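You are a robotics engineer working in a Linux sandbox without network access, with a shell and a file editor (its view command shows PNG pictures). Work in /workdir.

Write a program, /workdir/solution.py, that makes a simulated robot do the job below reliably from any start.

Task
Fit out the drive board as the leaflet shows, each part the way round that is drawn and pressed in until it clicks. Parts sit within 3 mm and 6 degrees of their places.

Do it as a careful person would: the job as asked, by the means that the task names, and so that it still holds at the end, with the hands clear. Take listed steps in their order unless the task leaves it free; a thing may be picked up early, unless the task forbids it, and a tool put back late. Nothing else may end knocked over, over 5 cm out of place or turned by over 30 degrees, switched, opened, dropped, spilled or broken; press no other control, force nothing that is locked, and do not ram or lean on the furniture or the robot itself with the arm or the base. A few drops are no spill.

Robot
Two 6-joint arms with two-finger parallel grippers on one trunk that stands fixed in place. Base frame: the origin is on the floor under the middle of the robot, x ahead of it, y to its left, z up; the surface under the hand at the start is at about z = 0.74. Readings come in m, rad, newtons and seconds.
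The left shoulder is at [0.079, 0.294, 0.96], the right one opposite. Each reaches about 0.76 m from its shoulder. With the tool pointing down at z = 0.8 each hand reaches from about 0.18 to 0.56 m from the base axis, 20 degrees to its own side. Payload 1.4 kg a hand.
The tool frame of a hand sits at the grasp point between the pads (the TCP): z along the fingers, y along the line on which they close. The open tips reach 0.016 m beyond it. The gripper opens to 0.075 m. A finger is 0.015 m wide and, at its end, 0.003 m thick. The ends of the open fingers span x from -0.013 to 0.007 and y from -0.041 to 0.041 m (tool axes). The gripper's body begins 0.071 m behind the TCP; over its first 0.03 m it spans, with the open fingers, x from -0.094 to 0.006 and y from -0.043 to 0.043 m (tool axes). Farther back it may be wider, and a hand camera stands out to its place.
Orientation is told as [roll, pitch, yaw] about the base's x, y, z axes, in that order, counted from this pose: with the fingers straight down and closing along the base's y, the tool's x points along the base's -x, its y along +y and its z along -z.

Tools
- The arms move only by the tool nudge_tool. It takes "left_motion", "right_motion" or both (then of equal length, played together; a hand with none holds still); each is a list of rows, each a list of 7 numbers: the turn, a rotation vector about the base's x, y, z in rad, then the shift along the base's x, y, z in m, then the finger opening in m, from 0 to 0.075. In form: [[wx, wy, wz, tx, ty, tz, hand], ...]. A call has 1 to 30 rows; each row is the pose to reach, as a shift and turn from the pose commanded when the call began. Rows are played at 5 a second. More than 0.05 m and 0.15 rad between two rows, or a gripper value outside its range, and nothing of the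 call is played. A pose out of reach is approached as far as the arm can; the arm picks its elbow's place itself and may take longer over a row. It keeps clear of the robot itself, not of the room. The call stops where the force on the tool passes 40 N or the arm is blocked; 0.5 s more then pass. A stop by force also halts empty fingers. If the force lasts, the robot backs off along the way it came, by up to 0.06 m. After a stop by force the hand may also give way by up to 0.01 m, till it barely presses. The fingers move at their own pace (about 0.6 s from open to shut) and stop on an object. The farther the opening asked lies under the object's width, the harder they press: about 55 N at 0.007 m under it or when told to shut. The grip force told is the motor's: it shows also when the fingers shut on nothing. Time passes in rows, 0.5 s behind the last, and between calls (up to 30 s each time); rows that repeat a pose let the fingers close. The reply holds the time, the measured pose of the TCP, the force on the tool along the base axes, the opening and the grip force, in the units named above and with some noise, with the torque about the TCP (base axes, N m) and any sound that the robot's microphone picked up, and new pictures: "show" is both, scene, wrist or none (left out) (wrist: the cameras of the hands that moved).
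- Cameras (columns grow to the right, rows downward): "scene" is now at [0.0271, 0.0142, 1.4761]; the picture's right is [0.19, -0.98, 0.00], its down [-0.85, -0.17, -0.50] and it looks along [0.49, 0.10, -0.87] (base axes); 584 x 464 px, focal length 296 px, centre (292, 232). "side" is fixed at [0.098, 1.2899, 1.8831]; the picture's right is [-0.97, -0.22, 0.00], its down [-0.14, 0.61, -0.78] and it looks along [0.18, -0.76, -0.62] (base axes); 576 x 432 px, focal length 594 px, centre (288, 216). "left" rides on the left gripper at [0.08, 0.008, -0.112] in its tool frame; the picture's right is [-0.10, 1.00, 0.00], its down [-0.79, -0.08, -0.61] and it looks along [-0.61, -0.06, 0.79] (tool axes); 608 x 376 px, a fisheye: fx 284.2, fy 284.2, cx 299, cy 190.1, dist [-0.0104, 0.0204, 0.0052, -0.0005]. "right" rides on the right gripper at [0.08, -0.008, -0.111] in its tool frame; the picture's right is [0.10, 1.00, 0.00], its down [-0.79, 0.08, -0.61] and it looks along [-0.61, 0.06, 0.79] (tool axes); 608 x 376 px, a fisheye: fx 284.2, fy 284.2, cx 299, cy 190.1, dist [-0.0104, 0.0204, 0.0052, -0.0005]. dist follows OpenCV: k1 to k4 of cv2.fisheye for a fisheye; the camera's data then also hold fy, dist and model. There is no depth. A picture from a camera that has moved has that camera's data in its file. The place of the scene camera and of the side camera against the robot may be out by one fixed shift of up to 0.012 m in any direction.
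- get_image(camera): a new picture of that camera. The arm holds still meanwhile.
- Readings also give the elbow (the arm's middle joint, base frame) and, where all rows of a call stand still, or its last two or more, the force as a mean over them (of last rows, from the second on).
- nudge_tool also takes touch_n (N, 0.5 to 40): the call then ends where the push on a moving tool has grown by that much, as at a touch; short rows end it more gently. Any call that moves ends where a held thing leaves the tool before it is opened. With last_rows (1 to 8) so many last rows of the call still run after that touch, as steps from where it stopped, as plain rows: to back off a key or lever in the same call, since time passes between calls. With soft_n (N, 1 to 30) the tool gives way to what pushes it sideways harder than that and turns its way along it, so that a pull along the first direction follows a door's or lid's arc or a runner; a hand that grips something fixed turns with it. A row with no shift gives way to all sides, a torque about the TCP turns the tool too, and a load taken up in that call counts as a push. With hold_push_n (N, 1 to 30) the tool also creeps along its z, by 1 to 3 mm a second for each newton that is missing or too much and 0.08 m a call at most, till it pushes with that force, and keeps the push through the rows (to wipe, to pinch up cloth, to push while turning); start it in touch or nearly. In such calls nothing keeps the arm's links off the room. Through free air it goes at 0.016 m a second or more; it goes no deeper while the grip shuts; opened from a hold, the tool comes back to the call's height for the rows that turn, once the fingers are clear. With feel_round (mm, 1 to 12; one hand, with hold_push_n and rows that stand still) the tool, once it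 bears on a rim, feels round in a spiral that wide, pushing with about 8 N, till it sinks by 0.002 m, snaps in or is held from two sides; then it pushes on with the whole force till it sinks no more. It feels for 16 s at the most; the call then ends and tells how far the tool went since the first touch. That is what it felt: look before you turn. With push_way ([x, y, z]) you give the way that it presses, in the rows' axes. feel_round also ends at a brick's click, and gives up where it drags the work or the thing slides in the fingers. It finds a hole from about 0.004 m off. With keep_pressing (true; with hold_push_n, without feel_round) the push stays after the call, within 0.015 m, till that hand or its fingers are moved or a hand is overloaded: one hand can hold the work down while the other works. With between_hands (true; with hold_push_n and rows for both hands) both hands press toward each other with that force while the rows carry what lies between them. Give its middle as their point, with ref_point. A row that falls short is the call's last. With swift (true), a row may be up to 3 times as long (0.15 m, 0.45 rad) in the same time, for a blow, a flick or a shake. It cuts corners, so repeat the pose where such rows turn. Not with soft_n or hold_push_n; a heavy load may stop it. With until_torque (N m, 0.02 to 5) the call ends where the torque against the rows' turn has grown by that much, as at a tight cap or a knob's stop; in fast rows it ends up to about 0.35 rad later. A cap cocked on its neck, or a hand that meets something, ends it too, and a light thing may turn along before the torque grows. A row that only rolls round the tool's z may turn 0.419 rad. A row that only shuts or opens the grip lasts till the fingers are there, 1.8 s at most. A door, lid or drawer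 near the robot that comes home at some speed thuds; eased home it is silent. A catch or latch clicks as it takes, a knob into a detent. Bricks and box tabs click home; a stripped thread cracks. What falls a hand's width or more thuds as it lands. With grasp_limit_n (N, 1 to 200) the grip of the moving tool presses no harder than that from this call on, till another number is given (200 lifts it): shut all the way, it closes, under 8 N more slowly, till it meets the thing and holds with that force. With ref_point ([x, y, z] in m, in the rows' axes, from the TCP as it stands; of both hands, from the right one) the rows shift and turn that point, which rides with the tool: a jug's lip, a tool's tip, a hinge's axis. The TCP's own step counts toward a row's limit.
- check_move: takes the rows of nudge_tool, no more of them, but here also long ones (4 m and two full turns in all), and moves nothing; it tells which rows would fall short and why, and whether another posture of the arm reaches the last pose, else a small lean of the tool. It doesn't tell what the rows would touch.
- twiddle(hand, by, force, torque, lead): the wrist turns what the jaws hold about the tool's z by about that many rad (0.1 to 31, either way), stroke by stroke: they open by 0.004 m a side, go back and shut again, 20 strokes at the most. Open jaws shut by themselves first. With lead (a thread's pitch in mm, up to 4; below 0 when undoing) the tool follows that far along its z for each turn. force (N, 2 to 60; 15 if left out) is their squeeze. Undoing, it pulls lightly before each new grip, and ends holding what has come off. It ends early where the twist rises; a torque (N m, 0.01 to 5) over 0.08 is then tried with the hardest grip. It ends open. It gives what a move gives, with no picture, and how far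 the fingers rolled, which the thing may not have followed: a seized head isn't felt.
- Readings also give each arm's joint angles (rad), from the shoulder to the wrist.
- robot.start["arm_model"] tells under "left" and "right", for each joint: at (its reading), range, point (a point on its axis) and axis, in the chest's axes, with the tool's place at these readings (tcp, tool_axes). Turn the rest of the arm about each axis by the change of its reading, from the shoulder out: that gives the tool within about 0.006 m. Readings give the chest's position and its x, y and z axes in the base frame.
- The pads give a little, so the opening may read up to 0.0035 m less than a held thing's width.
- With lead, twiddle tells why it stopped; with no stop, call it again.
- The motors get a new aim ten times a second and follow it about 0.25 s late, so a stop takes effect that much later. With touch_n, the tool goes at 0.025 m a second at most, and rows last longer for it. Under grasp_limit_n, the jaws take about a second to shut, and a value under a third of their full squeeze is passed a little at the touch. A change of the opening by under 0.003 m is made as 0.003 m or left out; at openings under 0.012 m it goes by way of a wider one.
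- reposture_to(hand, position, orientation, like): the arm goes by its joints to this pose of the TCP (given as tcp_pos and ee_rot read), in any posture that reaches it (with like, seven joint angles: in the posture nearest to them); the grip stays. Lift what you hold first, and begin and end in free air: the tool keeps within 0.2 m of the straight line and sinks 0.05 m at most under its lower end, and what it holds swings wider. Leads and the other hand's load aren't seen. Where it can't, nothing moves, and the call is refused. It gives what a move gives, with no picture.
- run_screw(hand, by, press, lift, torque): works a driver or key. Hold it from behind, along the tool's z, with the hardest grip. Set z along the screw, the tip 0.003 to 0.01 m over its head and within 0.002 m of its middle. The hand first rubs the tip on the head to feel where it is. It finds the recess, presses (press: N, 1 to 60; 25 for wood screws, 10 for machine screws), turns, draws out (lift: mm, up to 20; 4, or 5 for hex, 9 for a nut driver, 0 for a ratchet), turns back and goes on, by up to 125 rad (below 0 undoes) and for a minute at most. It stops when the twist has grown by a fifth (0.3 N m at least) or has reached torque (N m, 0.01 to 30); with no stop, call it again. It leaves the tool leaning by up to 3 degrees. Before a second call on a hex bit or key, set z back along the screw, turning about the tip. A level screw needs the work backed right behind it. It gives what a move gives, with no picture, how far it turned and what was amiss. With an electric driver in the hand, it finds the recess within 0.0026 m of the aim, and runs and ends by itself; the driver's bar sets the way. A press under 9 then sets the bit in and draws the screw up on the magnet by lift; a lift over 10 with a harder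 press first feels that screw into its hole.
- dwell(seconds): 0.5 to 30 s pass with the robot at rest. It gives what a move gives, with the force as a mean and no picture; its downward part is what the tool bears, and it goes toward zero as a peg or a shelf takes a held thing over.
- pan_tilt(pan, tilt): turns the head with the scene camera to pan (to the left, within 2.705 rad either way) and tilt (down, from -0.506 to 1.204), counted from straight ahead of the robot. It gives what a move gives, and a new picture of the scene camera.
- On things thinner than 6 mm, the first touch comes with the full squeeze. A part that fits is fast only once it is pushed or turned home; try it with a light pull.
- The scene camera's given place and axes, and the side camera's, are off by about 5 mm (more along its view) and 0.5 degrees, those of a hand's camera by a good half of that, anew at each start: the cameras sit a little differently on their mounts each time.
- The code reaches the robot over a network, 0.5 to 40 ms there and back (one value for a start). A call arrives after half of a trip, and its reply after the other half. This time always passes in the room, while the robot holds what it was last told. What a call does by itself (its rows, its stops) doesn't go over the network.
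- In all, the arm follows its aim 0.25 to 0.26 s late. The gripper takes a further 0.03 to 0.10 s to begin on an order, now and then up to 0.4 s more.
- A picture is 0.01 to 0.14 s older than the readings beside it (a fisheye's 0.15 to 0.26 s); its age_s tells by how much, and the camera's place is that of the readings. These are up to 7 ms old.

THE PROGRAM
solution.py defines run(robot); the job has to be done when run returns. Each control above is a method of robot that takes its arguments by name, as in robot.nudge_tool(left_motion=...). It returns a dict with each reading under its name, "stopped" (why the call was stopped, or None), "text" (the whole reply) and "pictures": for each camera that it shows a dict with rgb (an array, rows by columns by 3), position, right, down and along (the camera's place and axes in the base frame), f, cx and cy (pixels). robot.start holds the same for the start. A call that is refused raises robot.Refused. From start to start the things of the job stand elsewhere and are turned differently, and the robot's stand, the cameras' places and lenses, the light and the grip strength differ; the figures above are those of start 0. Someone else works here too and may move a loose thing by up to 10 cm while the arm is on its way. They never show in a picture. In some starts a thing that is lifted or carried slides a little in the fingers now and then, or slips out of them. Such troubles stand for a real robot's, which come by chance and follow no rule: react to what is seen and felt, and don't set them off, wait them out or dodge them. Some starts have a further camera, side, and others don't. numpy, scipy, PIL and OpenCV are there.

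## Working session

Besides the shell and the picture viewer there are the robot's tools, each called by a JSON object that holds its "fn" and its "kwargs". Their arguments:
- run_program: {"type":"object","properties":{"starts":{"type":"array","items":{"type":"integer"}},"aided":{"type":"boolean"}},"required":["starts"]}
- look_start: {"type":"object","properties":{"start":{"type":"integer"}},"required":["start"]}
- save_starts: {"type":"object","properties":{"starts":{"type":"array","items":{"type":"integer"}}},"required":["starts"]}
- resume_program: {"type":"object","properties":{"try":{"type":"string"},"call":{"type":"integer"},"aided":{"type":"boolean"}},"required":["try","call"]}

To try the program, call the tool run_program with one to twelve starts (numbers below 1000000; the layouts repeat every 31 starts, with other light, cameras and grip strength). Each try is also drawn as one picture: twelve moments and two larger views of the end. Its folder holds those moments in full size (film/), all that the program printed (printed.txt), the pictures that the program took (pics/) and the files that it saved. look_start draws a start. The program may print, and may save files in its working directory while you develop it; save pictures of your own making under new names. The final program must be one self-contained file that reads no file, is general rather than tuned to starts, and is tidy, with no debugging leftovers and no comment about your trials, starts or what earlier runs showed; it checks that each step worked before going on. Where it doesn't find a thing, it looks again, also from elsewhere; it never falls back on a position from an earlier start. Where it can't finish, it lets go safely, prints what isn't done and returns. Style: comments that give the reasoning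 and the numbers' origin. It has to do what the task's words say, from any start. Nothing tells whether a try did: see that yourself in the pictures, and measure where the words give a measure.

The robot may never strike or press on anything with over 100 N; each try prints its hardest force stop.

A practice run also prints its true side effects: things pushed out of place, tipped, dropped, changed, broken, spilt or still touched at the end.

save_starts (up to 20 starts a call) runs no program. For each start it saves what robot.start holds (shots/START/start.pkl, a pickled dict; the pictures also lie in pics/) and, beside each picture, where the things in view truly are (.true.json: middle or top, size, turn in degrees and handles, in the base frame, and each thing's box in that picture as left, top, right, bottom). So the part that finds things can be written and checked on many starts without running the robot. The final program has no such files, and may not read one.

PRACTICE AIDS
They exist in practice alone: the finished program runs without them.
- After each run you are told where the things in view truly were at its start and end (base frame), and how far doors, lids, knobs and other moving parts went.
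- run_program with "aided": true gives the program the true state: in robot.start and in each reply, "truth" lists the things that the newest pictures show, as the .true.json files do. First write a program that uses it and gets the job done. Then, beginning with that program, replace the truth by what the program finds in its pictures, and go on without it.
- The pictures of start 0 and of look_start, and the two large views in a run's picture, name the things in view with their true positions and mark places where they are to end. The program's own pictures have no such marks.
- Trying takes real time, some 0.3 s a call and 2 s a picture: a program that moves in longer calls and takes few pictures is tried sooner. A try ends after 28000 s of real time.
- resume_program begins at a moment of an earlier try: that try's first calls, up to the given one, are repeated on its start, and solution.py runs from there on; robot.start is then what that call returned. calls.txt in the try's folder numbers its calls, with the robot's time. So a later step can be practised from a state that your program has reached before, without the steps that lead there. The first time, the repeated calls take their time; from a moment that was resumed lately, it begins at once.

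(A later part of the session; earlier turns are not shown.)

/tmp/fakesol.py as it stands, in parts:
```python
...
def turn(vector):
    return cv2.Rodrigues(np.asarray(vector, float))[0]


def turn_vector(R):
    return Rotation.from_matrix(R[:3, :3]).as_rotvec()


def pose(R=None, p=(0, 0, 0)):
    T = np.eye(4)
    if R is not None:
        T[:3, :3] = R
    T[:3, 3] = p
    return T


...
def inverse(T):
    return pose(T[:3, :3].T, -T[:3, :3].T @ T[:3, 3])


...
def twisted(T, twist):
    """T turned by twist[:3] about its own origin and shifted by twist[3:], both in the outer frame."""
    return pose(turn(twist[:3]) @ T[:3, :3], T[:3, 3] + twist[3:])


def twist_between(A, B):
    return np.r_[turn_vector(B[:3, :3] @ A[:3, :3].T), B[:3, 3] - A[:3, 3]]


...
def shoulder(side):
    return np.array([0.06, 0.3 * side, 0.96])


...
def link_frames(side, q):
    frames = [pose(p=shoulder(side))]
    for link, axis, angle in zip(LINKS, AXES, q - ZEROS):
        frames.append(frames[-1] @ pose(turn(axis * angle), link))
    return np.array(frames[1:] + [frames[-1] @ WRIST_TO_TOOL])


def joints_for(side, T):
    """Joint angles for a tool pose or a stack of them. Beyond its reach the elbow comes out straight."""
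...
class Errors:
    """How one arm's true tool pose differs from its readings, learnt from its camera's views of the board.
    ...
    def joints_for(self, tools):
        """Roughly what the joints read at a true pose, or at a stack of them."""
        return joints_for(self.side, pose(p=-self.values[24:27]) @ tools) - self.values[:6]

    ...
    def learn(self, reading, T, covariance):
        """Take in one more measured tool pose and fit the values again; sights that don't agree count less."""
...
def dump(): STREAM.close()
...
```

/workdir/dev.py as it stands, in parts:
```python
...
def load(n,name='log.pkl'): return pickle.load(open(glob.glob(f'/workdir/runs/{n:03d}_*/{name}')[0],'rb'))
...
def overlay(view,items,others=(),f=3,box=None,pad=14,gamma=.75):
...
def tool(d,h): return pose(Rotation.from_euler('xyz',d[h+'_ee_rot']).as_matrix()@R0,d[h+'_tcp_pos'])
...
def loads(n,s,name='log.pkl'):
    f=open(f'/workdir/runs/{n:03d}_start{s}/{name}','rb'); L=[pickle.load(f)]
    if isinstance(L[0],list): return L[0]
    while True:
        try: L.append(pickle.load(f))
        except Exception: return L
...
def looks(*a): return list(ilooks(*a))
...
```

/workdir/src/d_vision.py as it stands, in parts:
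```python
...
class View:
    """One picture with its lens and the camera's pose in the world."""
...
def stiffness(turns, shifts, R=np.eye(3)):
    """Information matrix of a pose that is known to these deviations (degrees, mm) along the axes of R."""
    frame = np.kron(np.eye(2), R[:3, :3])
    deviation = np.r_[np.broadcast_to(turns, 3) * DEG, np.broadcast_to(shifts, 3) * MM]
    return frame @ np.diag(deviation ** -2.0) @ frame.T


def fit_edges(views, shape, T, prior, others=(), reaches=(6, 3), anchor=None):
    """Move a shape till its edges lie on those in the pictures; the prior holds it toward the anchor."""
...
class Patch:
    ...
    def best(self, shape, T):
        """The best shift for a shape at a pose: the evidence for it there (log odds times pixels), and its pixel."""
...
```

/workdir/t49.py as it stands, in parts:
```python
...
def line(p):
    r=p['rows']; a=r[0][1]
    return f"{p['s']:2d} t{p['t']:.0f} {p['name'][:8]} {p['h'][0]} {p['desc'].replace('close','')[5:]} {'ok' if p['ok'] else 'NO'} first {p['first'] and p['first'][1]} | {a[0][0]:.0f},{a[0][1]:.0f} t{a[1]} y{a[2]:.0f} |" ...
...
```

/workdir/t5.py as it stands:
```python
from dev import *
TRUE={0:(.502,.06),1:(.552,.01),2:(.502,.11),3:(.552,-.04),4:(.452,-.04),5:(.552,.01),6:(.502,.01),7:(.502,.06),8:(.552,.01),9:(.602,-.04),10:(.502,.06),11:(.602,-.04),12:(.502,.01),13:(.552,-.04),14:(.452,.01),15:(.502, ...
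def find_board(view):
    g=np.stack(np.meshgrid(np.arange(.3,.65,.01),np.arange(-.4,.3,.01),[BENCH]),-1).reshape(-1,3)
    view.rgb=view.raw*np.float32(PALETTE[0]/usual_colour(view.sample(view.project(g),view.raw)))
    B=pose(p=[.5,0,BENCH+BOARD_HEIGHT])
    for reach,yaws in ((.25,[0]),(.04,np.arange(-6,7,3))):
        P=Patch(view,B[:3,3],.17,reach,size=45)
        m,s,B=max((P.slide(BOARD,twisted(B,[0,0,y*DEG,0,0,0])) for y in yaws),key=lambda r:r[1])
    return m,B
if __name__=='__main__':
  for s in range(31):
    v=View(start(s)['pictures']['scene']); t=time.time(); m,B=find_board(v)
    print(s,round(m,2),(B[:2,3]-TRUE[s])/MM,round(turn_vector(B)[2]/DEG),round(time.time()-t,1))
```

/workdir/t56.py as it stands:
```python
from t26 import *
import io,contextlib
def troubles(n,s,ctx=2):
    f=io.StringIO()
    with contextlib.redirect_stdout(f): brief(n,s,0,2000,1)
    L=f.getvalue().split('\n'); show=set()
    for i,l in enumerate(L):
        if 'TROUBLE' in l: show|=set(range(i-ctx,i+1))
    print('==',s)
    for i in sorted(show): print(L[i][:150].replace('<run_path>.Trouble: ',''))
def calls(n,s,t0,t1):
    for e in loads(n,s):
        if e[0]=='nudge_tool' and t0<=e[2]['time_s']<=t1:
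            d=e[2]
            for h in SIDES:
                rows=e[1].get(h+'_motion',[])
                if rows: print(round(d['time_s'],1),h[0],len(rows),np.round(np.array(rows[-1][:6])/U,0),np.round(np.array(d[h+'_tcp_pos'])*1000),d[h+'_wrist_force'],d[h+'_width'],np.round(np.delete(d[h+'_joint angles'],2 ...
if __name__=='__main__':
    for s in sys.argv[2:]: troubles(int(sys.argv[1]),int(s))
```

{"fn": "resume_program", "kwargs": {"try": "018_start87", "call": 28}}

```text
start 87: the program ran to its end; ended at 112 s after 19 calls; force stops 0; side effects: none; picture: runs/023_start87/film.png
truly, at the start (base frame, m): processor card middle [0.52, -0.286, 0.776], turned -94.0 degrees; motor driver middle [0.623, 0.245, 0.755], turned 116.0 degrees; motor driver middle [0.376, -0.127, 0.755], turned -129.0 degrees; motor driver middle [0.55, 0.262, 0.755], turned -49.0 degrees; motor driver middle [0.44, -0.294, 0.753], turned -124.0 degrees; motor driver middle [0.317, 0.086, 0.753], turned 128.0 degrees; motor driver middle [0.413, 0.183, 0.753], turned 145.0 degrees; blade fuse middle [0.361, 0.016, 0.745], turned -32.0 degrees; blade fuse middle [0.377, -0.038, 0.745], turned -6.0 degrees; blade fuse middle [0.401, -0.194, 0.745], turned -47.0 degrees; plug-in relay middle [0.383, 0.087, 0.754], turned 15.0 degrees; plug-in relay middle [0.337, -0.239, 0.754], turned -180.0 degrees; loop jumper middle [0.683, -0.017, 0.747], turned -54.0 degrees; card stand middle [0.522, -0.287, 0.748], turned -94.0 degrees; scrap tray middle [0.505, -0.41, 0.754], turned -90.0 degrees; fuse holder middle [0.545, 0.165, 0.75], turned -90.0 degrees
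truly, at the end (base frame, m): processor card middle [0.52, -0.286, 0.776], turned -94.0 degrees; motor driver middle [0.623, 0.245, 0.755], turned 116.0 degrees; motor driver middle [0.376, -0.127, 0.755], turned -129.0 degrees; motor driver middle [0.55, 0.262, 0.755], turned -49.0 degrees; motor driver middle [0.44, -0.294, 0.753], turned -124.0 degrees; motor driver middle [0.317, 0.086, 0.753], turned 128.0 degrees; motor driver middle [0.413, 0.183, 0.753], turned 145.0 degrees; blade fuse middle [0.361, 0.016, 0.745], turned -32.0 degrees; blade fuse middle [0.377, -0.038, 0.745], turned -6.0 degrees; blade fuse middle [0.401, -0.194, 0.745], turned -47.0 degrees; plug-in relay middle [0.383, 0.087, 0.754], turned 15.0 degrees; plug-in relay middle [0.337, -0.239, 0.754], turned -180.0 degrees; loop jumper middle [0.683, -0.017, 0.747], turned -54.0 degrees; leaflet middle [0.824, 0.011, 0.873], turned -87.0 degrees; fuse holder middle [0.545, 0.165, 0.75], turned -90.0 degrees; shipping label middle [0.473, 0.45, 0.815], turned -90.0 degrees
91.6 [0.6694, 0.0136, 0.8086] [0.478, 1.358, 0.0, 0.52, 0.527, 1.337, -1.276] [-12.9, -5.6, 1.3]
92.3 [0.6695, 0.0138, 0.8097] [0.478, 1.358, 0.0, 0.515, 0.532, 1.337, -1.276] [-12.6, -5.8, 1.7]
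93.1 [0.6695, 0.0138, 0.8097] [0.478, 1.358, 0.0, 0.515, 0.532, 1.337, -1.276] [-11.6, -6.3, 2.3]
93.8 [0.6695, 0.0138, 0.8097] [0.478, 1.358, 0.0, 0.515, 0.532, 1.337, -1.276] [-10.5, -5.5, 1.7]
94.5 [0.6696, 0.0139, 0.8097] [0.478, 1.358, 0.0, 0.515, 0.532, 1.337, -1.276] [-9.6, -4.7, 1.5]
95.6 [0.6696, 0.0139, 0.8097] [1.358, 0.0, 0.513, 0.532] [-10.0, -4.8, 1.4]
96.6 [0.6696, 0.0139, 0.8097] [1.358, 0.0, 0.513, 0.532] [-9.0, -4.4, 1.0]
97.7 [0.6696, 0.0139, 0.8096] [1.358, 0.0, 0.513, 0.532] [-8.2, -4.3, 1.9]
98.8 [0.6696, 0.0139, 0.8096] [1.36, 0.0, 0.513, 0.532] [-7.9, -3.1, 0.7]
100.0 [0.6696, 0.0139, 0.8095] [1.36, 0.0, 0.513, 0.532] [-7.6, -4.1, 1.4]
101.2 [0.6696, 0.0139, 0.8095] [1.36, 0.0, 0.513, 0.532] [-6.9, -3.3, 1.5]
102.4 [0.6696, 0.0139, 0.8094] [1.36, 0.0, 0.513, 0.532] [-6.5, -3.5, 1.3]
103.6 [0.6696, 0.0139, 0.8094] [1.36, 0.0, 0.513, 0.532] [-5.5, -3.3, 1.5]
104.8 [0.6696, 0.0139, 0.8093] [1.36, 0.0, 0.513, 0.532] [-5.4, -2.5, 1.8]
106.1 [0.6696, 0.0139, 0.8092] [1.36, 0.0, 0.513, 0.532] [-4.8, -3.0, 1.0]
107.5 [0.6695, 0.0139, 0.8092] [1.36, 0.0, 0.513, 0.532] [-5.0, -2.3, 2.1]
108.8 [0.6693, 0.0138, 0.8092] [1.36, 0.0, 0.513, 0.532] [-4.3, -2.0, 1.8]
110.2 [0.6693, 0.0137, 0.8091] [1.36, 0.0, 0.511, 0.532] [-4.1, -1.9, 0.9]
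111.6 [0.6693, 0.0137, 0.8091] [1.36, 0.0, 0.511, 0.532] [-3.5, -2.1, 0.8]
```

```bash
cd /workdir && cat > t79.py <<'E'
from t56 import *
v0=looks(18,87,90,93)[0]; P=pickle.load(open('runs/023_start87/probe.pkl','rb')); ims=[overlay(v0,[(BOARD,v0.B)],(),1,(0,0,608,376))]
for d in P[1:6]:
    T=twisted(tool(d,'right'),twist_between(tool(v0.d,'right'),v0.T@inverse(v0.M)))@v0.M
    v=View(d['pictures']['right'],T,v0.gain); v.hand=v0.hand; ims.append(overlay(v,[(BOARD,v0.B)],(),1,(0,0,608,376)))
cv2.imwrite('v/a.png',np.vstack([np.hstack(ims[:3]),np.hstack(ims[3:])]))
E
python3 t79.py
```

```text
(no output)
```

View /workdir/v/a.png

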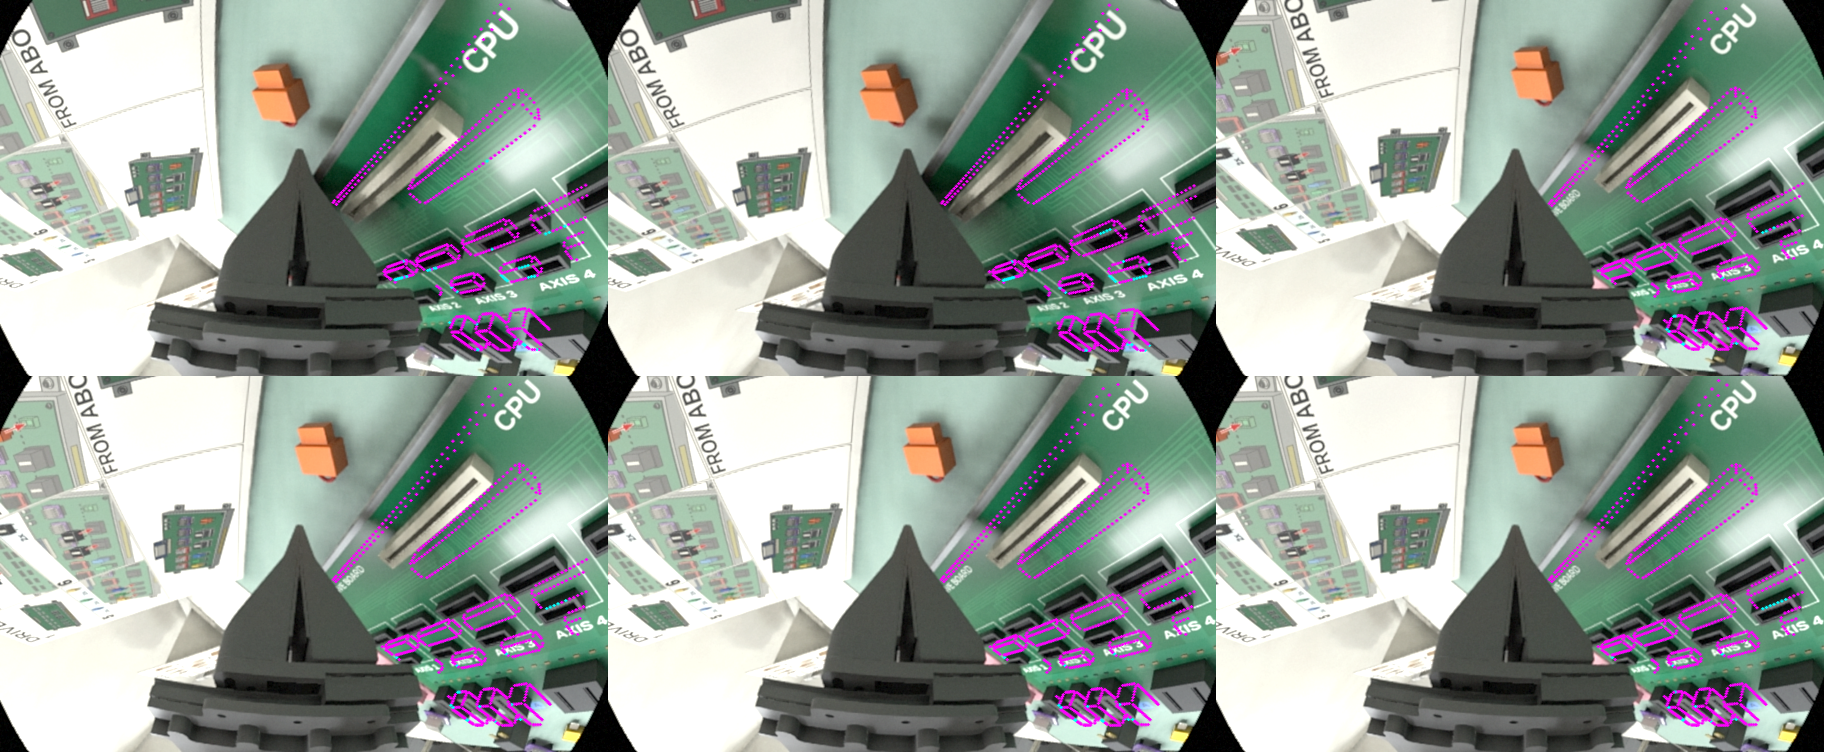

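```bash
cd /workdir && cat > t79.py <<'E'
from t56 import *
v0=looks(18,87,90,93)[0]; P=pickle.load(open('runs/023_start87/probe.pkl','rb')); ims=[]
for d in P[1:4]:
    A=twisted(tool(d,'right'),twist_between(tool(v0.d,'right'),v0.T@inverse(v0.M)))
    v=View(d['pictures']['right'],A@v0.M,v0.gain); v.hand=v0.hand[:3]; q=joints_for(-1,tool(d,'right')); best=None
    for e in np.arange(-8,9,2):
        for sh in (-3,-1.5,0,1.5,3):
            dT=twist_between(link_frames(-1,q)[6],link_frames(-1,q+np.array([0,sh,e,0,0,0])*DEG)[6]); v.T=twisted(A,dT)@v0.M
            f=fit_edges([v],BOARD,v0.B,stiffness(3,10),(),(12,6,3))
            if best is None or f.share>best[0]: best=(f.share,v0.B@inverse(f.T)@v.T)
    v.T=best[1]; B=v.T@inverse(v0.M)
    dq=np.linalg.lstsq(np.array([twist_between(link_frames(-1,q)[6],link_frames(-1,q+1e-4*x)[6])/1e-4/U*[1,1,1,.3,.3,.3] for x in np.eye(6)]).T,twist_between(A,B)/U*[1,1,1,.3,.3,.3],rcond=.01)[0]
    print(d['time_s'],round(best[0],2),twist_between(A,B)/U,dq/DEG)
    ims.append(overlay(v,[(BOARD,v0.B)],(),1,(0,0,608,376)))
cv2.imwrite('v/a.png',np.hstack(ims))
E
python3 t79.py
```

```text
91.6 0.49 [ -1.19   2.1    0.15 -19.32 -10.48 -21.94] [ -0.05  -9.97  23.68 -11.25   0.07   0.21]
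92.3 0.55 [ -0.12  -0.26   0.17 -13.1   -7.76   0.56] [ -0.06 -12.49  25.27 -12.87  -0.01   0.34]
93.1 0.55 [ -0.11  -0.25   0.18 -13.1   -7.75   0.52] [ -0.06 -12.48  25.25 -12.86   0.01   0.34]
```

```bash
cd /workdir && cat > t80.py <<'E'
from t56 import *
from t5 import TRUE
import re
out={}
for p in sorted(glob.glob('runs/01[78]_start*/log.pkl')):
    n,s=map(int,re.findall(r'(\d+)_start(\d+)',p)[0]); L=loads(n,s); last=None
    for e in L:
        if e[0]=='note' and e[1][0]=='look':
            last=e[1]; placed=last[1]=='survey'
        elif e[0]=='note' and e[1][0]=='say' and ' look ' in e[1][1] and 'cam' in e[1][1]: placed='None' not in e[1][1]
        else: continue
        if placed:
            h,T,M,B=last[2],last[3],last[4],last[7]; d=L[last[-1]][2]
            out.setdefault((s,h),[]).append((d['time_s'],tool(d,h),T@inverse(M),B,np.delete(d[h+'_joint angles'],2),last[6] is not None))
    loads.cache_clear()
pickle.dump(out,open('/tmp/sights.pkl','wb'))
E
python3 t80.py; cat > t81.py <<'E'
from t56 import *
from t5 import TRUE
import matplotlib; matplotlib.use('Agg'); import matplotlib.pyplot as plt
out=pickle.load(open('/tmp/sights.pkl','rb'))
def wr(side,T):
    q=joints_for(side,T); W=T@inverse(WRIST_TO_TOOL); p=W[:3,3]-shoulder(side); o=turn(EZ*q[0])[:,0]
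    pitch=np.arctan2(o@W[:3,2],W[2,2]); r=p@o-.02+.074*np.sin(pitch); z=p[2]+.074*np.cos(pitch); return np.hypot(r,z),np.arctan2(r,z),pitch
keys=[(87,'right'),(34,'right'),(56,'right'),(67,'right'),(66,'left'),(87,'left'),(44,'left'),(58,'left'),(65,'left')]
fig,ax=plt.subplots(3,3,figsize=(15,10))
for a,(s,h) in zip(ax.flat,keys):
    X=[]
    for t,R,T,B,q,held in out[s,h]:
        F=pose(p=(*TRUE[s%31],.768))@inverse(B); x,y=wr(SIDES[h],R),wr(SIDES[h],F@T); X.append((x[0]/MM,(y[0]-x[0])/MM,(y[2]-x[2])/DEG,x[2]/DEG))
    X=np.array(X); c=a.scatter(X[:,0],X[:,1],c=X[:,3],s=12); a.set_title(f'{s} {h} pitch err {X[:,2].mean():.1f}'); a.plot([500,516],[16,0],'r'); plt.colorbar(c); a.set_xlim(300,520)
plt.tight_layout(); plt.savefig('v/a.png',dpi=80)
E
python3 t81.py
```

```text
Traceback (most recent call last):
  File "/workdir/t81.py", line 3, in <module>
    import matplotlib; matplotlib.use('Agg'); import matplotlib.pyplot as plt
    ^^^^^^^^^^^^^^^^^
ModuleNotFoundError: No module named 'matplotlib'
```

View /workdir/v/a.png

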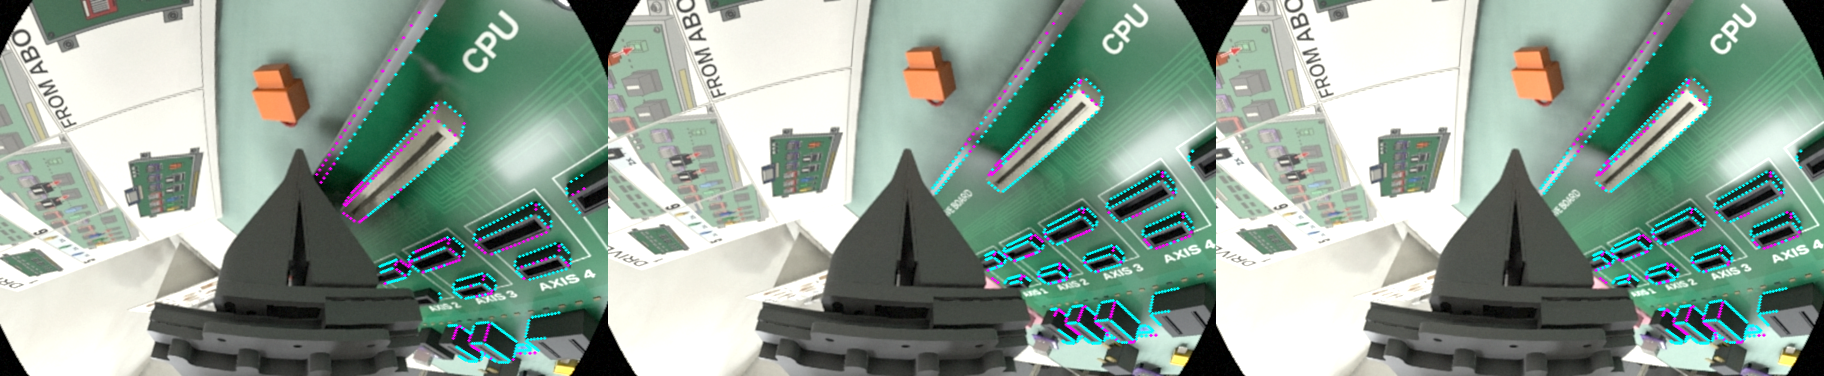

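```bash
cd /workdir && cat > t81.py <<'E'
from t56 import *
from t5 import TRUE
out=pickle.load(open('/tmp/sights.pkl','rb'))
def wr(side,T):
    q=joints_for(side,T); W=T@inverse(WRIST_TO_TOOL); p=W[:3,3]-shoulder(side); o=turn(EZ*q[0])[:,0]
    pitch=np.arctan2(o@W[:3,2],W[2,2]); r=p@o-.02+.074*np.sin(pitch); z=p[2]+.074*np.cos(pitch); return np.hypot(r,z),np.arctan2(r,z),pitch
def plot(X,title,xl,yl,W=500,H=330):
    im=np.full((H,W,3),255,np.uint8); f=lambda x,y:(int((x-xl[0])/(xl[1]-xl[0])*W),int(H-(y-yl[0])/(yl[1]-yl[0])*H))
    for y in range(yl[0],yl[1],5): cv2.line(im,f(xl[0],y),f(xl[1],y),(200,200,200) if y else (0,0,0)); cv2.putText(im,str(y),f(xl[0],y),0,.4,(0,0,0))
    for x in range(xl[0],xl[1],20): cv2.putText(im,str(x),f(x,yl[0]),0,.35,(0,0,0))
    cv2.line(im,f(496,20),f(536,-20),(0,0,255))
    for x,y,c in X: cv2.circle(im,f(x,y),2,tuple(map(int,cv2.applyColorMap(np.uint8([[np.clip(c,0,1)*255]]),cv2.COLORMAP_JET)[0,0])),-1)
    cv2.putText(im,title,(40,14),0,.5,(0,0,0)); return im
if __name__=='__main__':
  keys=[(87,'right'),(34,'right'),(56,'right'),(67,'right'),(66,'left'),(87,'left'),(44,'left'),(58,'left'),(65,'left')]; ims=[]
  for s,h in keys:
    X=[]
    for t,R,T,B,q,held in out[s,h]:
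        F=pose(p=(*TRUE[s%31],.768))@inverse(B); x,y=wr(SIDES[h],R),wr(SIDES[h],F@T); X.append((x[0]/MM,(y[0]-x[0])/MM,(y[2]-x[2])/DEG,x[2]/DEG))
    X=np.array(X); ims.append(plot(np.c_[X[:,:2],-X[:,3]/70],f'{s} {h} pitch err {X[:,2].mean():.1f}',(300,530),(-20,20)))
  cv2.imwrite('v/a.png',np.vstack([np.hstack(ims[i:i+3]) for i in (0,3,6)]))
E
python3 t81.py
```

```text
(no output)
```

View /workdir/v/a.png

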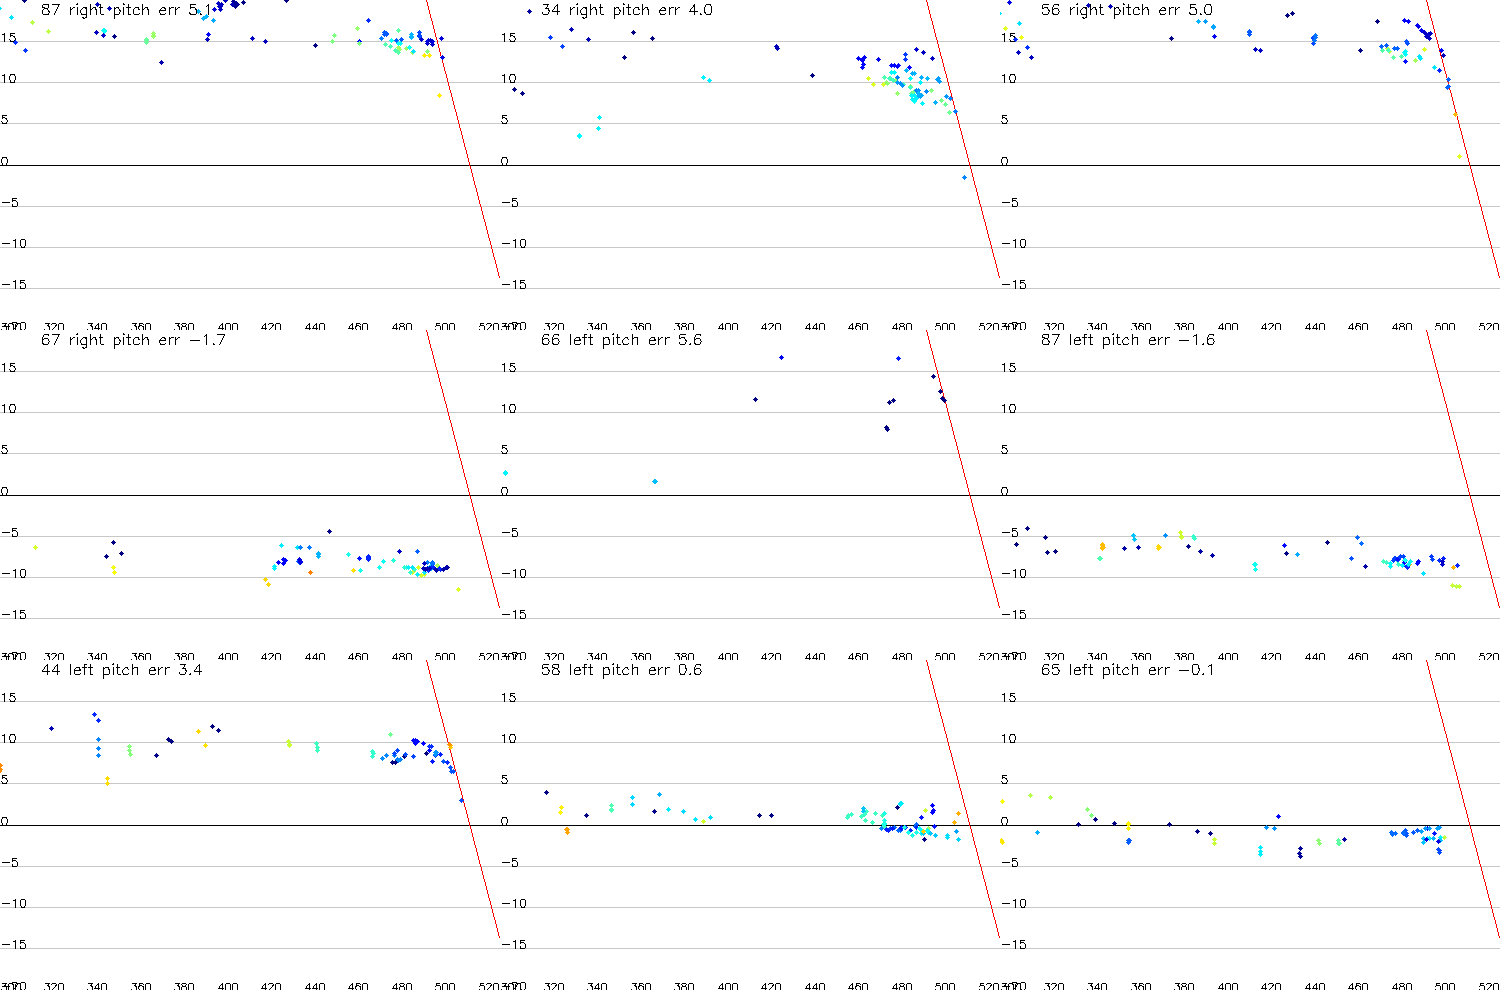

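```bash
cd /workdir && cat > t82.py <<'E'
from t81 import *
R={}
for (s,h),S in sorted(out.items()):
    F=pose(p=(*TRUE[s%31],.768))@inverse(S[0][3]); E=np.array([twist_between(r,F@T)/U for t,r,T,B,q,held in S]); R[s,h]=E
for s in sorted({k[0] for k in R}):
    print(s,*[f"{h[0]} {np.round(R[s,h].mean(0),1)} sd{np.round(R[s,h].std(0)[3:],1)}" for h in SIDES], 'yaw',np.round(turn_vector(out[s,'left'][0][3])/DEG,1))
M=np.array([[R[s,h].mean(0) for h in SIDES] for s in sorted({k[0] for k in R})]); print(M.mean(0),M.std(0),M.mean(1).std(0)); print(np.corrcoef(M.reshape(-1,6).T).round(1))
E
python3 t82.py
```

```text
7 l [ 1.   2.9 -2.1  0.5  8.6 -4.5] sd[2.8 4.2 3.6] r [ 0.2 -1.1 -0.  -2.3  0.2  1.2] sd[1.2 1.3 1.1] yaw [0. 0. 0.]
10 l [-0.4 -3.3  1.2 -3.3 -3.8  3.4] sd[2.4 3.6 3.8] r [ 0.4 -0.5 -0.5 -2.1 -0.8 -0.5] sd[1.3 1.5 1.4] yaw [0. 0. 0.]
18 l [-0.7 -1.9 -0.8 -2.6 -1.7  1.4] sd[2.3 2.1 2. ] r [ 1.2  1.4 -1.3 -0.5 -4.2 -0.2] sd[1.9 1.9 2.6] yaw [0. 0. 0.]
29 l [ 1.8  2.3 -0.3  3.3 11.1 -5.7] sd[2.6 4.  4.1] r [ 0.7 -1.8 -3.2 -3.1  1.5  1.7] sd[2.2 2.8 2.6] yaw [0. 0. 0.]
34 l [ 1.8 -2.1 -3.1 -0.4 -1.6 -1. ] sd[2.5 1.6 1.1] r [-2.1  3.5  0.7  0.2 -8.  -7.5] sd[4.1 3.8 4.8] yaw [0. 0. 0.]
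40 l [-3.   1.2  1.3 -2.2  5.1 -0.5] sd[1.9 2.4 2.5] r [  1.7   5.1  -2.3   1.7 -11.5  -9.1] sd[3.4 3.  6.9] yaw [0. 0. 0.]
44 l [ 3.4  2.2  0.9  1.4  4.2 -8.2] sd[3.  3.1 4.5] r [ 0.6  0.   1.4 -0.8 -4.3  0. ] sd[1.5 1.5 3.7] yaw [0. 0. 0.]
47 l [ 0.5 -0.9 -2.3 -0.8  0.7  1.2] sd[1.7 0.9 0.9] r [-0.5  4.  -1.9  3.3 -9.5 -6.2] sd[5.2 3.5 5.3] yaw [0. 0. 3.]
51 l [ 2.1  3.5  0.3  2.9  9.3 -6.1] sd[2.8 5.6 4.9] r [-0.2  0.4  1.3  0.6 -3.6 -1.5] sd[1.6 1.8 2.3] yaw [0. 0. 0.]
53 l [-0.1 -0.2 -2.7 -0.4  1.1 -0.8] sd[1.9 1.4 1.8] r [-0.1  0.7 -1.6 -2.3 -2.6 -0.5] sd[1.1 1.9 1.1] yaw [0. 0. 0.]
56 l [-0.6 -1.7  0.3 -3.6 -2.2  2.4] sd[2.  1.8 1.4] r [-3.7  3.4  1.8 -0.4 -6.7 -8. ] sd[3.9 5.  4.7] yaw [0. 0. 0.]
58 l [ 1.6 -0.7 -2.5 -0.   2.7 -1.9] sd[1.8 1.7 1.8] r [-0.7 -1.7 -0.1 -1.3  0.5  2. ] sd[1.6 1.8 1.1] yaw [0. 0. 0.]
62 l [ 0.2 -0.3 -1.8  0.5  1.3 -0.1] sd[1.6 1.5 1.1] r [ -3.1   3.6   1.5   5.6 -13.   -9.2] sd[4.9 6.2 7.8] yaw [0. 0. 0.]
63 l [ 0.5 -0.2 -2.5  1.   3.4 -1. ] sd[2.1 2.1 2.1] r [ -2.4   3.3   1.1   0.6 -10.2  -8.6] sd[2.4 3.8 4.9] yaw [0. 0. 0.]
64 l [ 0.3  1.5 -1.   0.1  4.3 -0.9] sd[1.4 2.5 2.3] r [-0.5  0.1  2.5  1.2 -4.1 -2.3] sd[1.7 1.7 2.3] yaw [0. 0. 0.]
65 l [ 1.8 -1.7 -3.2 -1.5 -1.  -0.2] sd[2.7 1.2 1. ] r [-1.6  3.6  0.6  0.2 -6.6 -6.3] sd[3.4 3.9 4.7] yaw [0. 0. 0.]
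66 l [ 5.1  3.3  0.1  8.7 18.5 -7.1] sd[6.8 6.1 7.7] r [ 0.3  0.7 -3.8 -0.2 -5.1  0. ] sd[2.8 2.6 1.8] yaw [0. 0. 0.]
67 l [ 2.4 -0.8  0.2 -0.4 -0.3 -0.4] sd[1.8 1.7 2. ] r [-0.3 -1.5 -1.3 -3.5  1.   2.2] sd[1.6 2.1 2.3] yaw [0. 0. 0.]
68 l [ 0.3 -1.2  0.6 -0.8 -1.6  0.2] sd[1.1 1.3 1.1] r [-0.5  0.8 -2.4 -0.7 -2.6 -1.6] sd[1.6 2.  1.2] yaw [0. 0. 0.]
71 l [-2.9  1.3  1.8 -2.7  4.4  0.4] sd[1.7 2.2 2.8] r [  1.7   4.3  -2.5   1.2 -11.2 -10.6] sd[3.  3.1 6. ] yaw [0. 0. 0.]
73 l [ 1.1  0.6 -1.1 -0.5  1.4 -3.5] sd[1.2 1.5 1.9] r [-3.  -1.4  0.9 -0.4  0.6  0.3] sd[2.  1.4 1.5] yaw [0. 0. 0.]
77 l [ 1.2 -0.9 -0.6 -0.2  0.2  0. ] sd[1.  1.  1.1] r [ 1.8 -1.3 -1.6 -4.3  2.1  3. ] sd[1.9 2.5 2.3] yaw [0. 0. 0.]
87 l [-0.5 -1.5  0.2 -3.4 -2.1  1.7] sd[1.9 1.6 1.5] r [-3.5  3.6  1.6  0.8 -5.3 -8.5] sd[3.2 5.6 4.9] yaw [ 0.  0. -3.]
89 l [ 1.6 -0.5 -2.3  0.2  2.5 -2.3] sd[1.9 1.7 1.4] r [-0.7 -1.5 -0.1 -1.1  0.8  1.1] sd[1.1 1.5 1.2] yaw [0. 0. 0.]
[[ 0.77  0.03 -0.81 -0.18  2.68 -1.4 ]
 [-0.59  1.15 -0.37 -0.31 -4.27 -2.89]] [[1.72 1.81 1.49 2.55 4.99 2.96]
 [1.61 2.25 1.72 2.11 4.47 4.39]] [1.13 1.28 0.98 1.59 3.43 2.05]
[[ 1.  -0.1 -0.5  0.3  0.5  0. ]
 [-0.1  1.   0.2  0.7 -0.2 -0.9]
 [-0.5  0.2  1.   0.1 -0.1 -0.2]
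 [ 0.3  0.7  0.1  1.   0.1 -0.7]
 [ 0.5 -0.2 -0.1  0.1  1.   0.3]
 [ 0.  -0.9 -0.2 -0.7  0.3  1. ]]
```

```bash
cd /workdir && cat > t83.py <<'E'
from t81 import *
A=[]
for (s,h),S in sorted(out.items()):
    F=pose(p=(*TRUE[s%31],.768))@inverse(S[0][3]); side=SIDES[h]
    er=Errors(side); cov=np.diag(np.r_[np.full(3,.1*DEG),np.full(3,.4*MM)]**2)
    for t,r,T,B,q,held in S[:4]: er.learn(r,T,cov)
    p0=er.pitch
    for t,r,T,B,q,held in S[4:60:4]: er.learn(r,T,cov)
    X=[]
    for t,r,T,B,q,held in S:
        x,y=wr(side,r),wr(side,F@T)
        if x[0]>.46 and y[0]<.514: X.append((y[0]-x[0],y[2]-x[2],x[2],y[1]-x[1],p0,er.pitch,q[5],q[0],q[4]-np.pi/2))
    X=np.array(X); A.append(X)
    if len(X): print(s,h[0],len(X),'drho %.1f sd %.1f  pitch %.1f sd %.1f  model %.1f %.1f dlift %.2f'%(X[:,0].mean()/MM,X[:,0].std()/MM,X[:,1].mean()/DEG,X[:,1].std()/DEG,p0/DEG,er.pitch/DEG,X[:,3].mean()/DEG))
X=np.vstack([a for a in A if len(a)])
for name,M in dict(own=np.c_[X[:,1],X[:,0]*0+1],first=np.c_[X[:,4],X[:,0]*0+1],later=np.c_[X[:,5],X[:,0]*0+1],lean=np.c_[X[:,5],X[:,5]*X[:,2],X[:,2],X[:,0]*0+1]).items():
    c=np.linalg.lstsq(M,X[:,0],rcond=None)[0]; r=X[:,0]-M@c; print(name,c*1000,r.std()/MM,np.percentile(r/MM,[1,99]))
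for k in (1,3):
  M=np.c_[X[:,5],X[:,0]*0+1]; c=np.linalg.lstsq(M,X[:,k],rcond=None)[0]; print(k,c[0],c[1]/DEG,(X[:,k]-M@c).std()/DEG)
E
python3 t83.py | tail -56
```

```text
7 l 37 drho 9.0 sd 1.6  pitch 3.6 sd 0.3  model 3.3 3.3 dlift 0.65
7 r 38 drho -5.3 sd 0.8  pitch -1.0 sd 0.2  model -1.3 -1.4 dlift -0.17
10 l 33 drho -14.3 sd 2.0  pitch -3.6 sd 0.3  model -3.7 -3.8 dlift -0.68
10 r 36 drho -4.5 sd 0.8  pitch -0.6 sd 0.2  model -0.8 -0.8 dlift 0.13
18 l 31 drho -7.2 sd 0.9  pitch -1.8 sd 0.1  model -1.8 -2.0 dlift -0.18
18 r 38 drho -1.2 sd 0.5  pitch 0.5 sd 0.3  model 0.4 0.4 dlift 0.19
29 l 33 drho 5.8 sd 2.1  pitch 3.2 sd 0.2  model 3.0 3.0 dlift 0.71
29 r 40 drho -10.6 sd 0.8  pitch -2.5 sd 0.2  model -2.8 -2.7 dlift -0.47
34 l 32 drho -0.8 sd 1.1  pitch 0.1 sd 0.4  model -0.0 -0.1 dlift 0.10
34 r 73 drho 10.1 sd 2.2  pitch 4.1 sd 0.2  model 3.9 3.9 dlift 0.72
40 l 85 drho -5.2 sd 1.0  pitch -0.4 sd 0.3  model -0.9 -0.9 dlift -0.00
40 r 54 drho 7.8 sd 2.6  pitch 3.9 sd 0.7  model 3.1 3.3 dlift 0.78
44 l 37 drho 8.8 sd 0.9  pitch 3.1 sd 0.2  model 2.9 2.8 dlift 0.48
44 r 38 drho -2.5 sd 1.2  pitch 0.1 sd 0.2  model -0.2 -0.3 dlift 0.07
47 l 45 drho -2.2 sd 0.6  pitch -0.4 sd 0.1  model -0.3 -0.6 dlift -0.18
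47 r 34 drho 6.5 sd 2.7  pitch 3.5 sd 0.6  model 2.9 3.2 dlift 0.68
51 l 23 drho 11.3 sd 2.2  pitch 4.6 sd 0.4  model 4.1 4.1 dlift 0.85
51 r 30 drho 0.9 sd 0.5  pitch 1.2 sd 0.2  model 0.8 0.8 dlift 0.28
53 l 56 drho -1.7 sd 0.4  pitch -0.1 sd 0.1  model -0.2 -0.3 dlift 0.12
53 r 44 drho -2.4 sd 0.9  pitch 0.1 sd 0.1  model -0.1 -0.0 dlift -0.00
56 l 40 drho -9.0 sd 0.8  pitch -1.8 sd 0.1  model -2.2 -2.3 dlift -0.30
56 r 39 drho 14.2 sd 2.6  pitch 5.0 sd 0.2  model 4.6 4.7 dlift 0.82
58 l 68 drho 0.2 sd 1.1  pitch 0.6 sd 0.3  model 0.2 0.1 dlift 0.16
58 r 52 drho -5.9 sd 1.4  pitch -1.3 sd 0.2  model -1.6 -1.7 dlift -0.32
62 l 45 drho 0.5 sd 0.4  pitch 0.4 sd 0.2  model 0.3 0.4 dlift 0.07
62 r 15 drho 8.8 sd 1.6  pitch 4.9 sd 0.1  model 5.0 5.1 dlift 1.03
63 l 35 drho 2.7 sd 0.7  pitch 1.1 sd 0.1  model 0.9 0.8 dlift 0.22
63 r 56 drho 8.7 sd 1.8  pitch 4.0 sd 0.1  model 3.7 3.7 dlift 0.80
64 l 54 drho 4.8 sd 1.5  pitch 1.9 sd 0.3  model 1.7 1.7 dlift 0.25
64 r 16 drho 2.7 sd 1.2  pitch 1.7 sd 0.3  model 1.1 1.1 dlift 0.34
65 l 35 drho -1.4 sd 0.7  pitch 0.0 sd 0.2  model -0.3 -0.3 dlift 0.03
65 r 53 drho 10.6 sd 1.9  pitch 4.2 sd 0.2  model 3.7 3.7 dlift 0.71
66 l 6 drho 11.6 sd 3.1  pitch 6.3 sd 0.2  model 6.2 6.1 dlift 1.09
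66 r 15 drho -2.2 sd 1.4  pitch 0.1 sd 0.2  model -0.3 -0.1 dlift -0.07
67 l 56 drho 0.6 sd 1.1  pitch 0.2 sd 0.3  model 0.2 -0.0 dlift -0.09
67 r 53 drho -8.7 sd 0.8  pitch -1.7 sd 0.1  model -1.9 -2.0 dlift -0.37
68 l 31 drho -4.4 sd 0.9  pitch -1.1 sd 0.2  model -1.2 -1.2 dlift -0.11
68 r 21 drho -0.9 sd 0.5  pitch 0.6 sd 0.1  model 0.3 0.2 dlift 0.19
71 l 46 drho -4.2 sd 1.3  pitch -0.2 sd 0.4  model -0.8 -0.8 dlift -0.05
71 r 40 drho 6.1 sd 2.5  pitch 3.4 sd 0.4  model 3.0 3.0 dlift 0.81
73 l 78 drho 2.5 sd 0.7  pitch 1.2 sd 0.2  model 0.7 0.7 dlift 0.17
73 r 32 drho -0.4 sd 0.9  pitch 0.1 sd 0.2  model -0.4 -0.4 dlift -0.02
77 l 39 drho -1.4 sd 0.8  pitch -0.2 sd 0.2  model -0.4 -0.4 dlift -0.10
77 r 33 drho -10.7 sd 1.0  pitch -2.3 sd 0.3  model -2.4 -2.4 dlift -0.32
87 l 43 drho -8.2 sd 1.0  pitch -1.6 sd 0.2  model -1.9 -1.9 dlift -0.18
87 r 42 drho 14.8 sd 1.4  pitch 5.2 sd 0.2  model 5.0 5.0 dlift 0.88
89 l 57 drho 1.5 sd 0.7  pitch 0.8 sd 0.3  model 0.7 0.6 dlift 0.23
89 r 56 drho -5.1 sd 0.6  pitch -1.2 sd 0.1  model -1.3 -1.4 dlift -0.25
own [173.06  -2.22] 1.7244245396816855 [-5.01  3.17]
first [177.26  -1.42] 1.8011008273096045 [-5.55  3.62]
later [173.69  -1.31] 1.8608526851884104 [-5.58  3.55]
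lean [187.78  38.87   1.13  -0.88] 1.7922159838785794 [-5.36  3.39]
1 0.9994973909425932 0.30448048250071813 0.3060968913947847
3 0.1801917365445883 0.07209351320521556 0.15309008216228892
```

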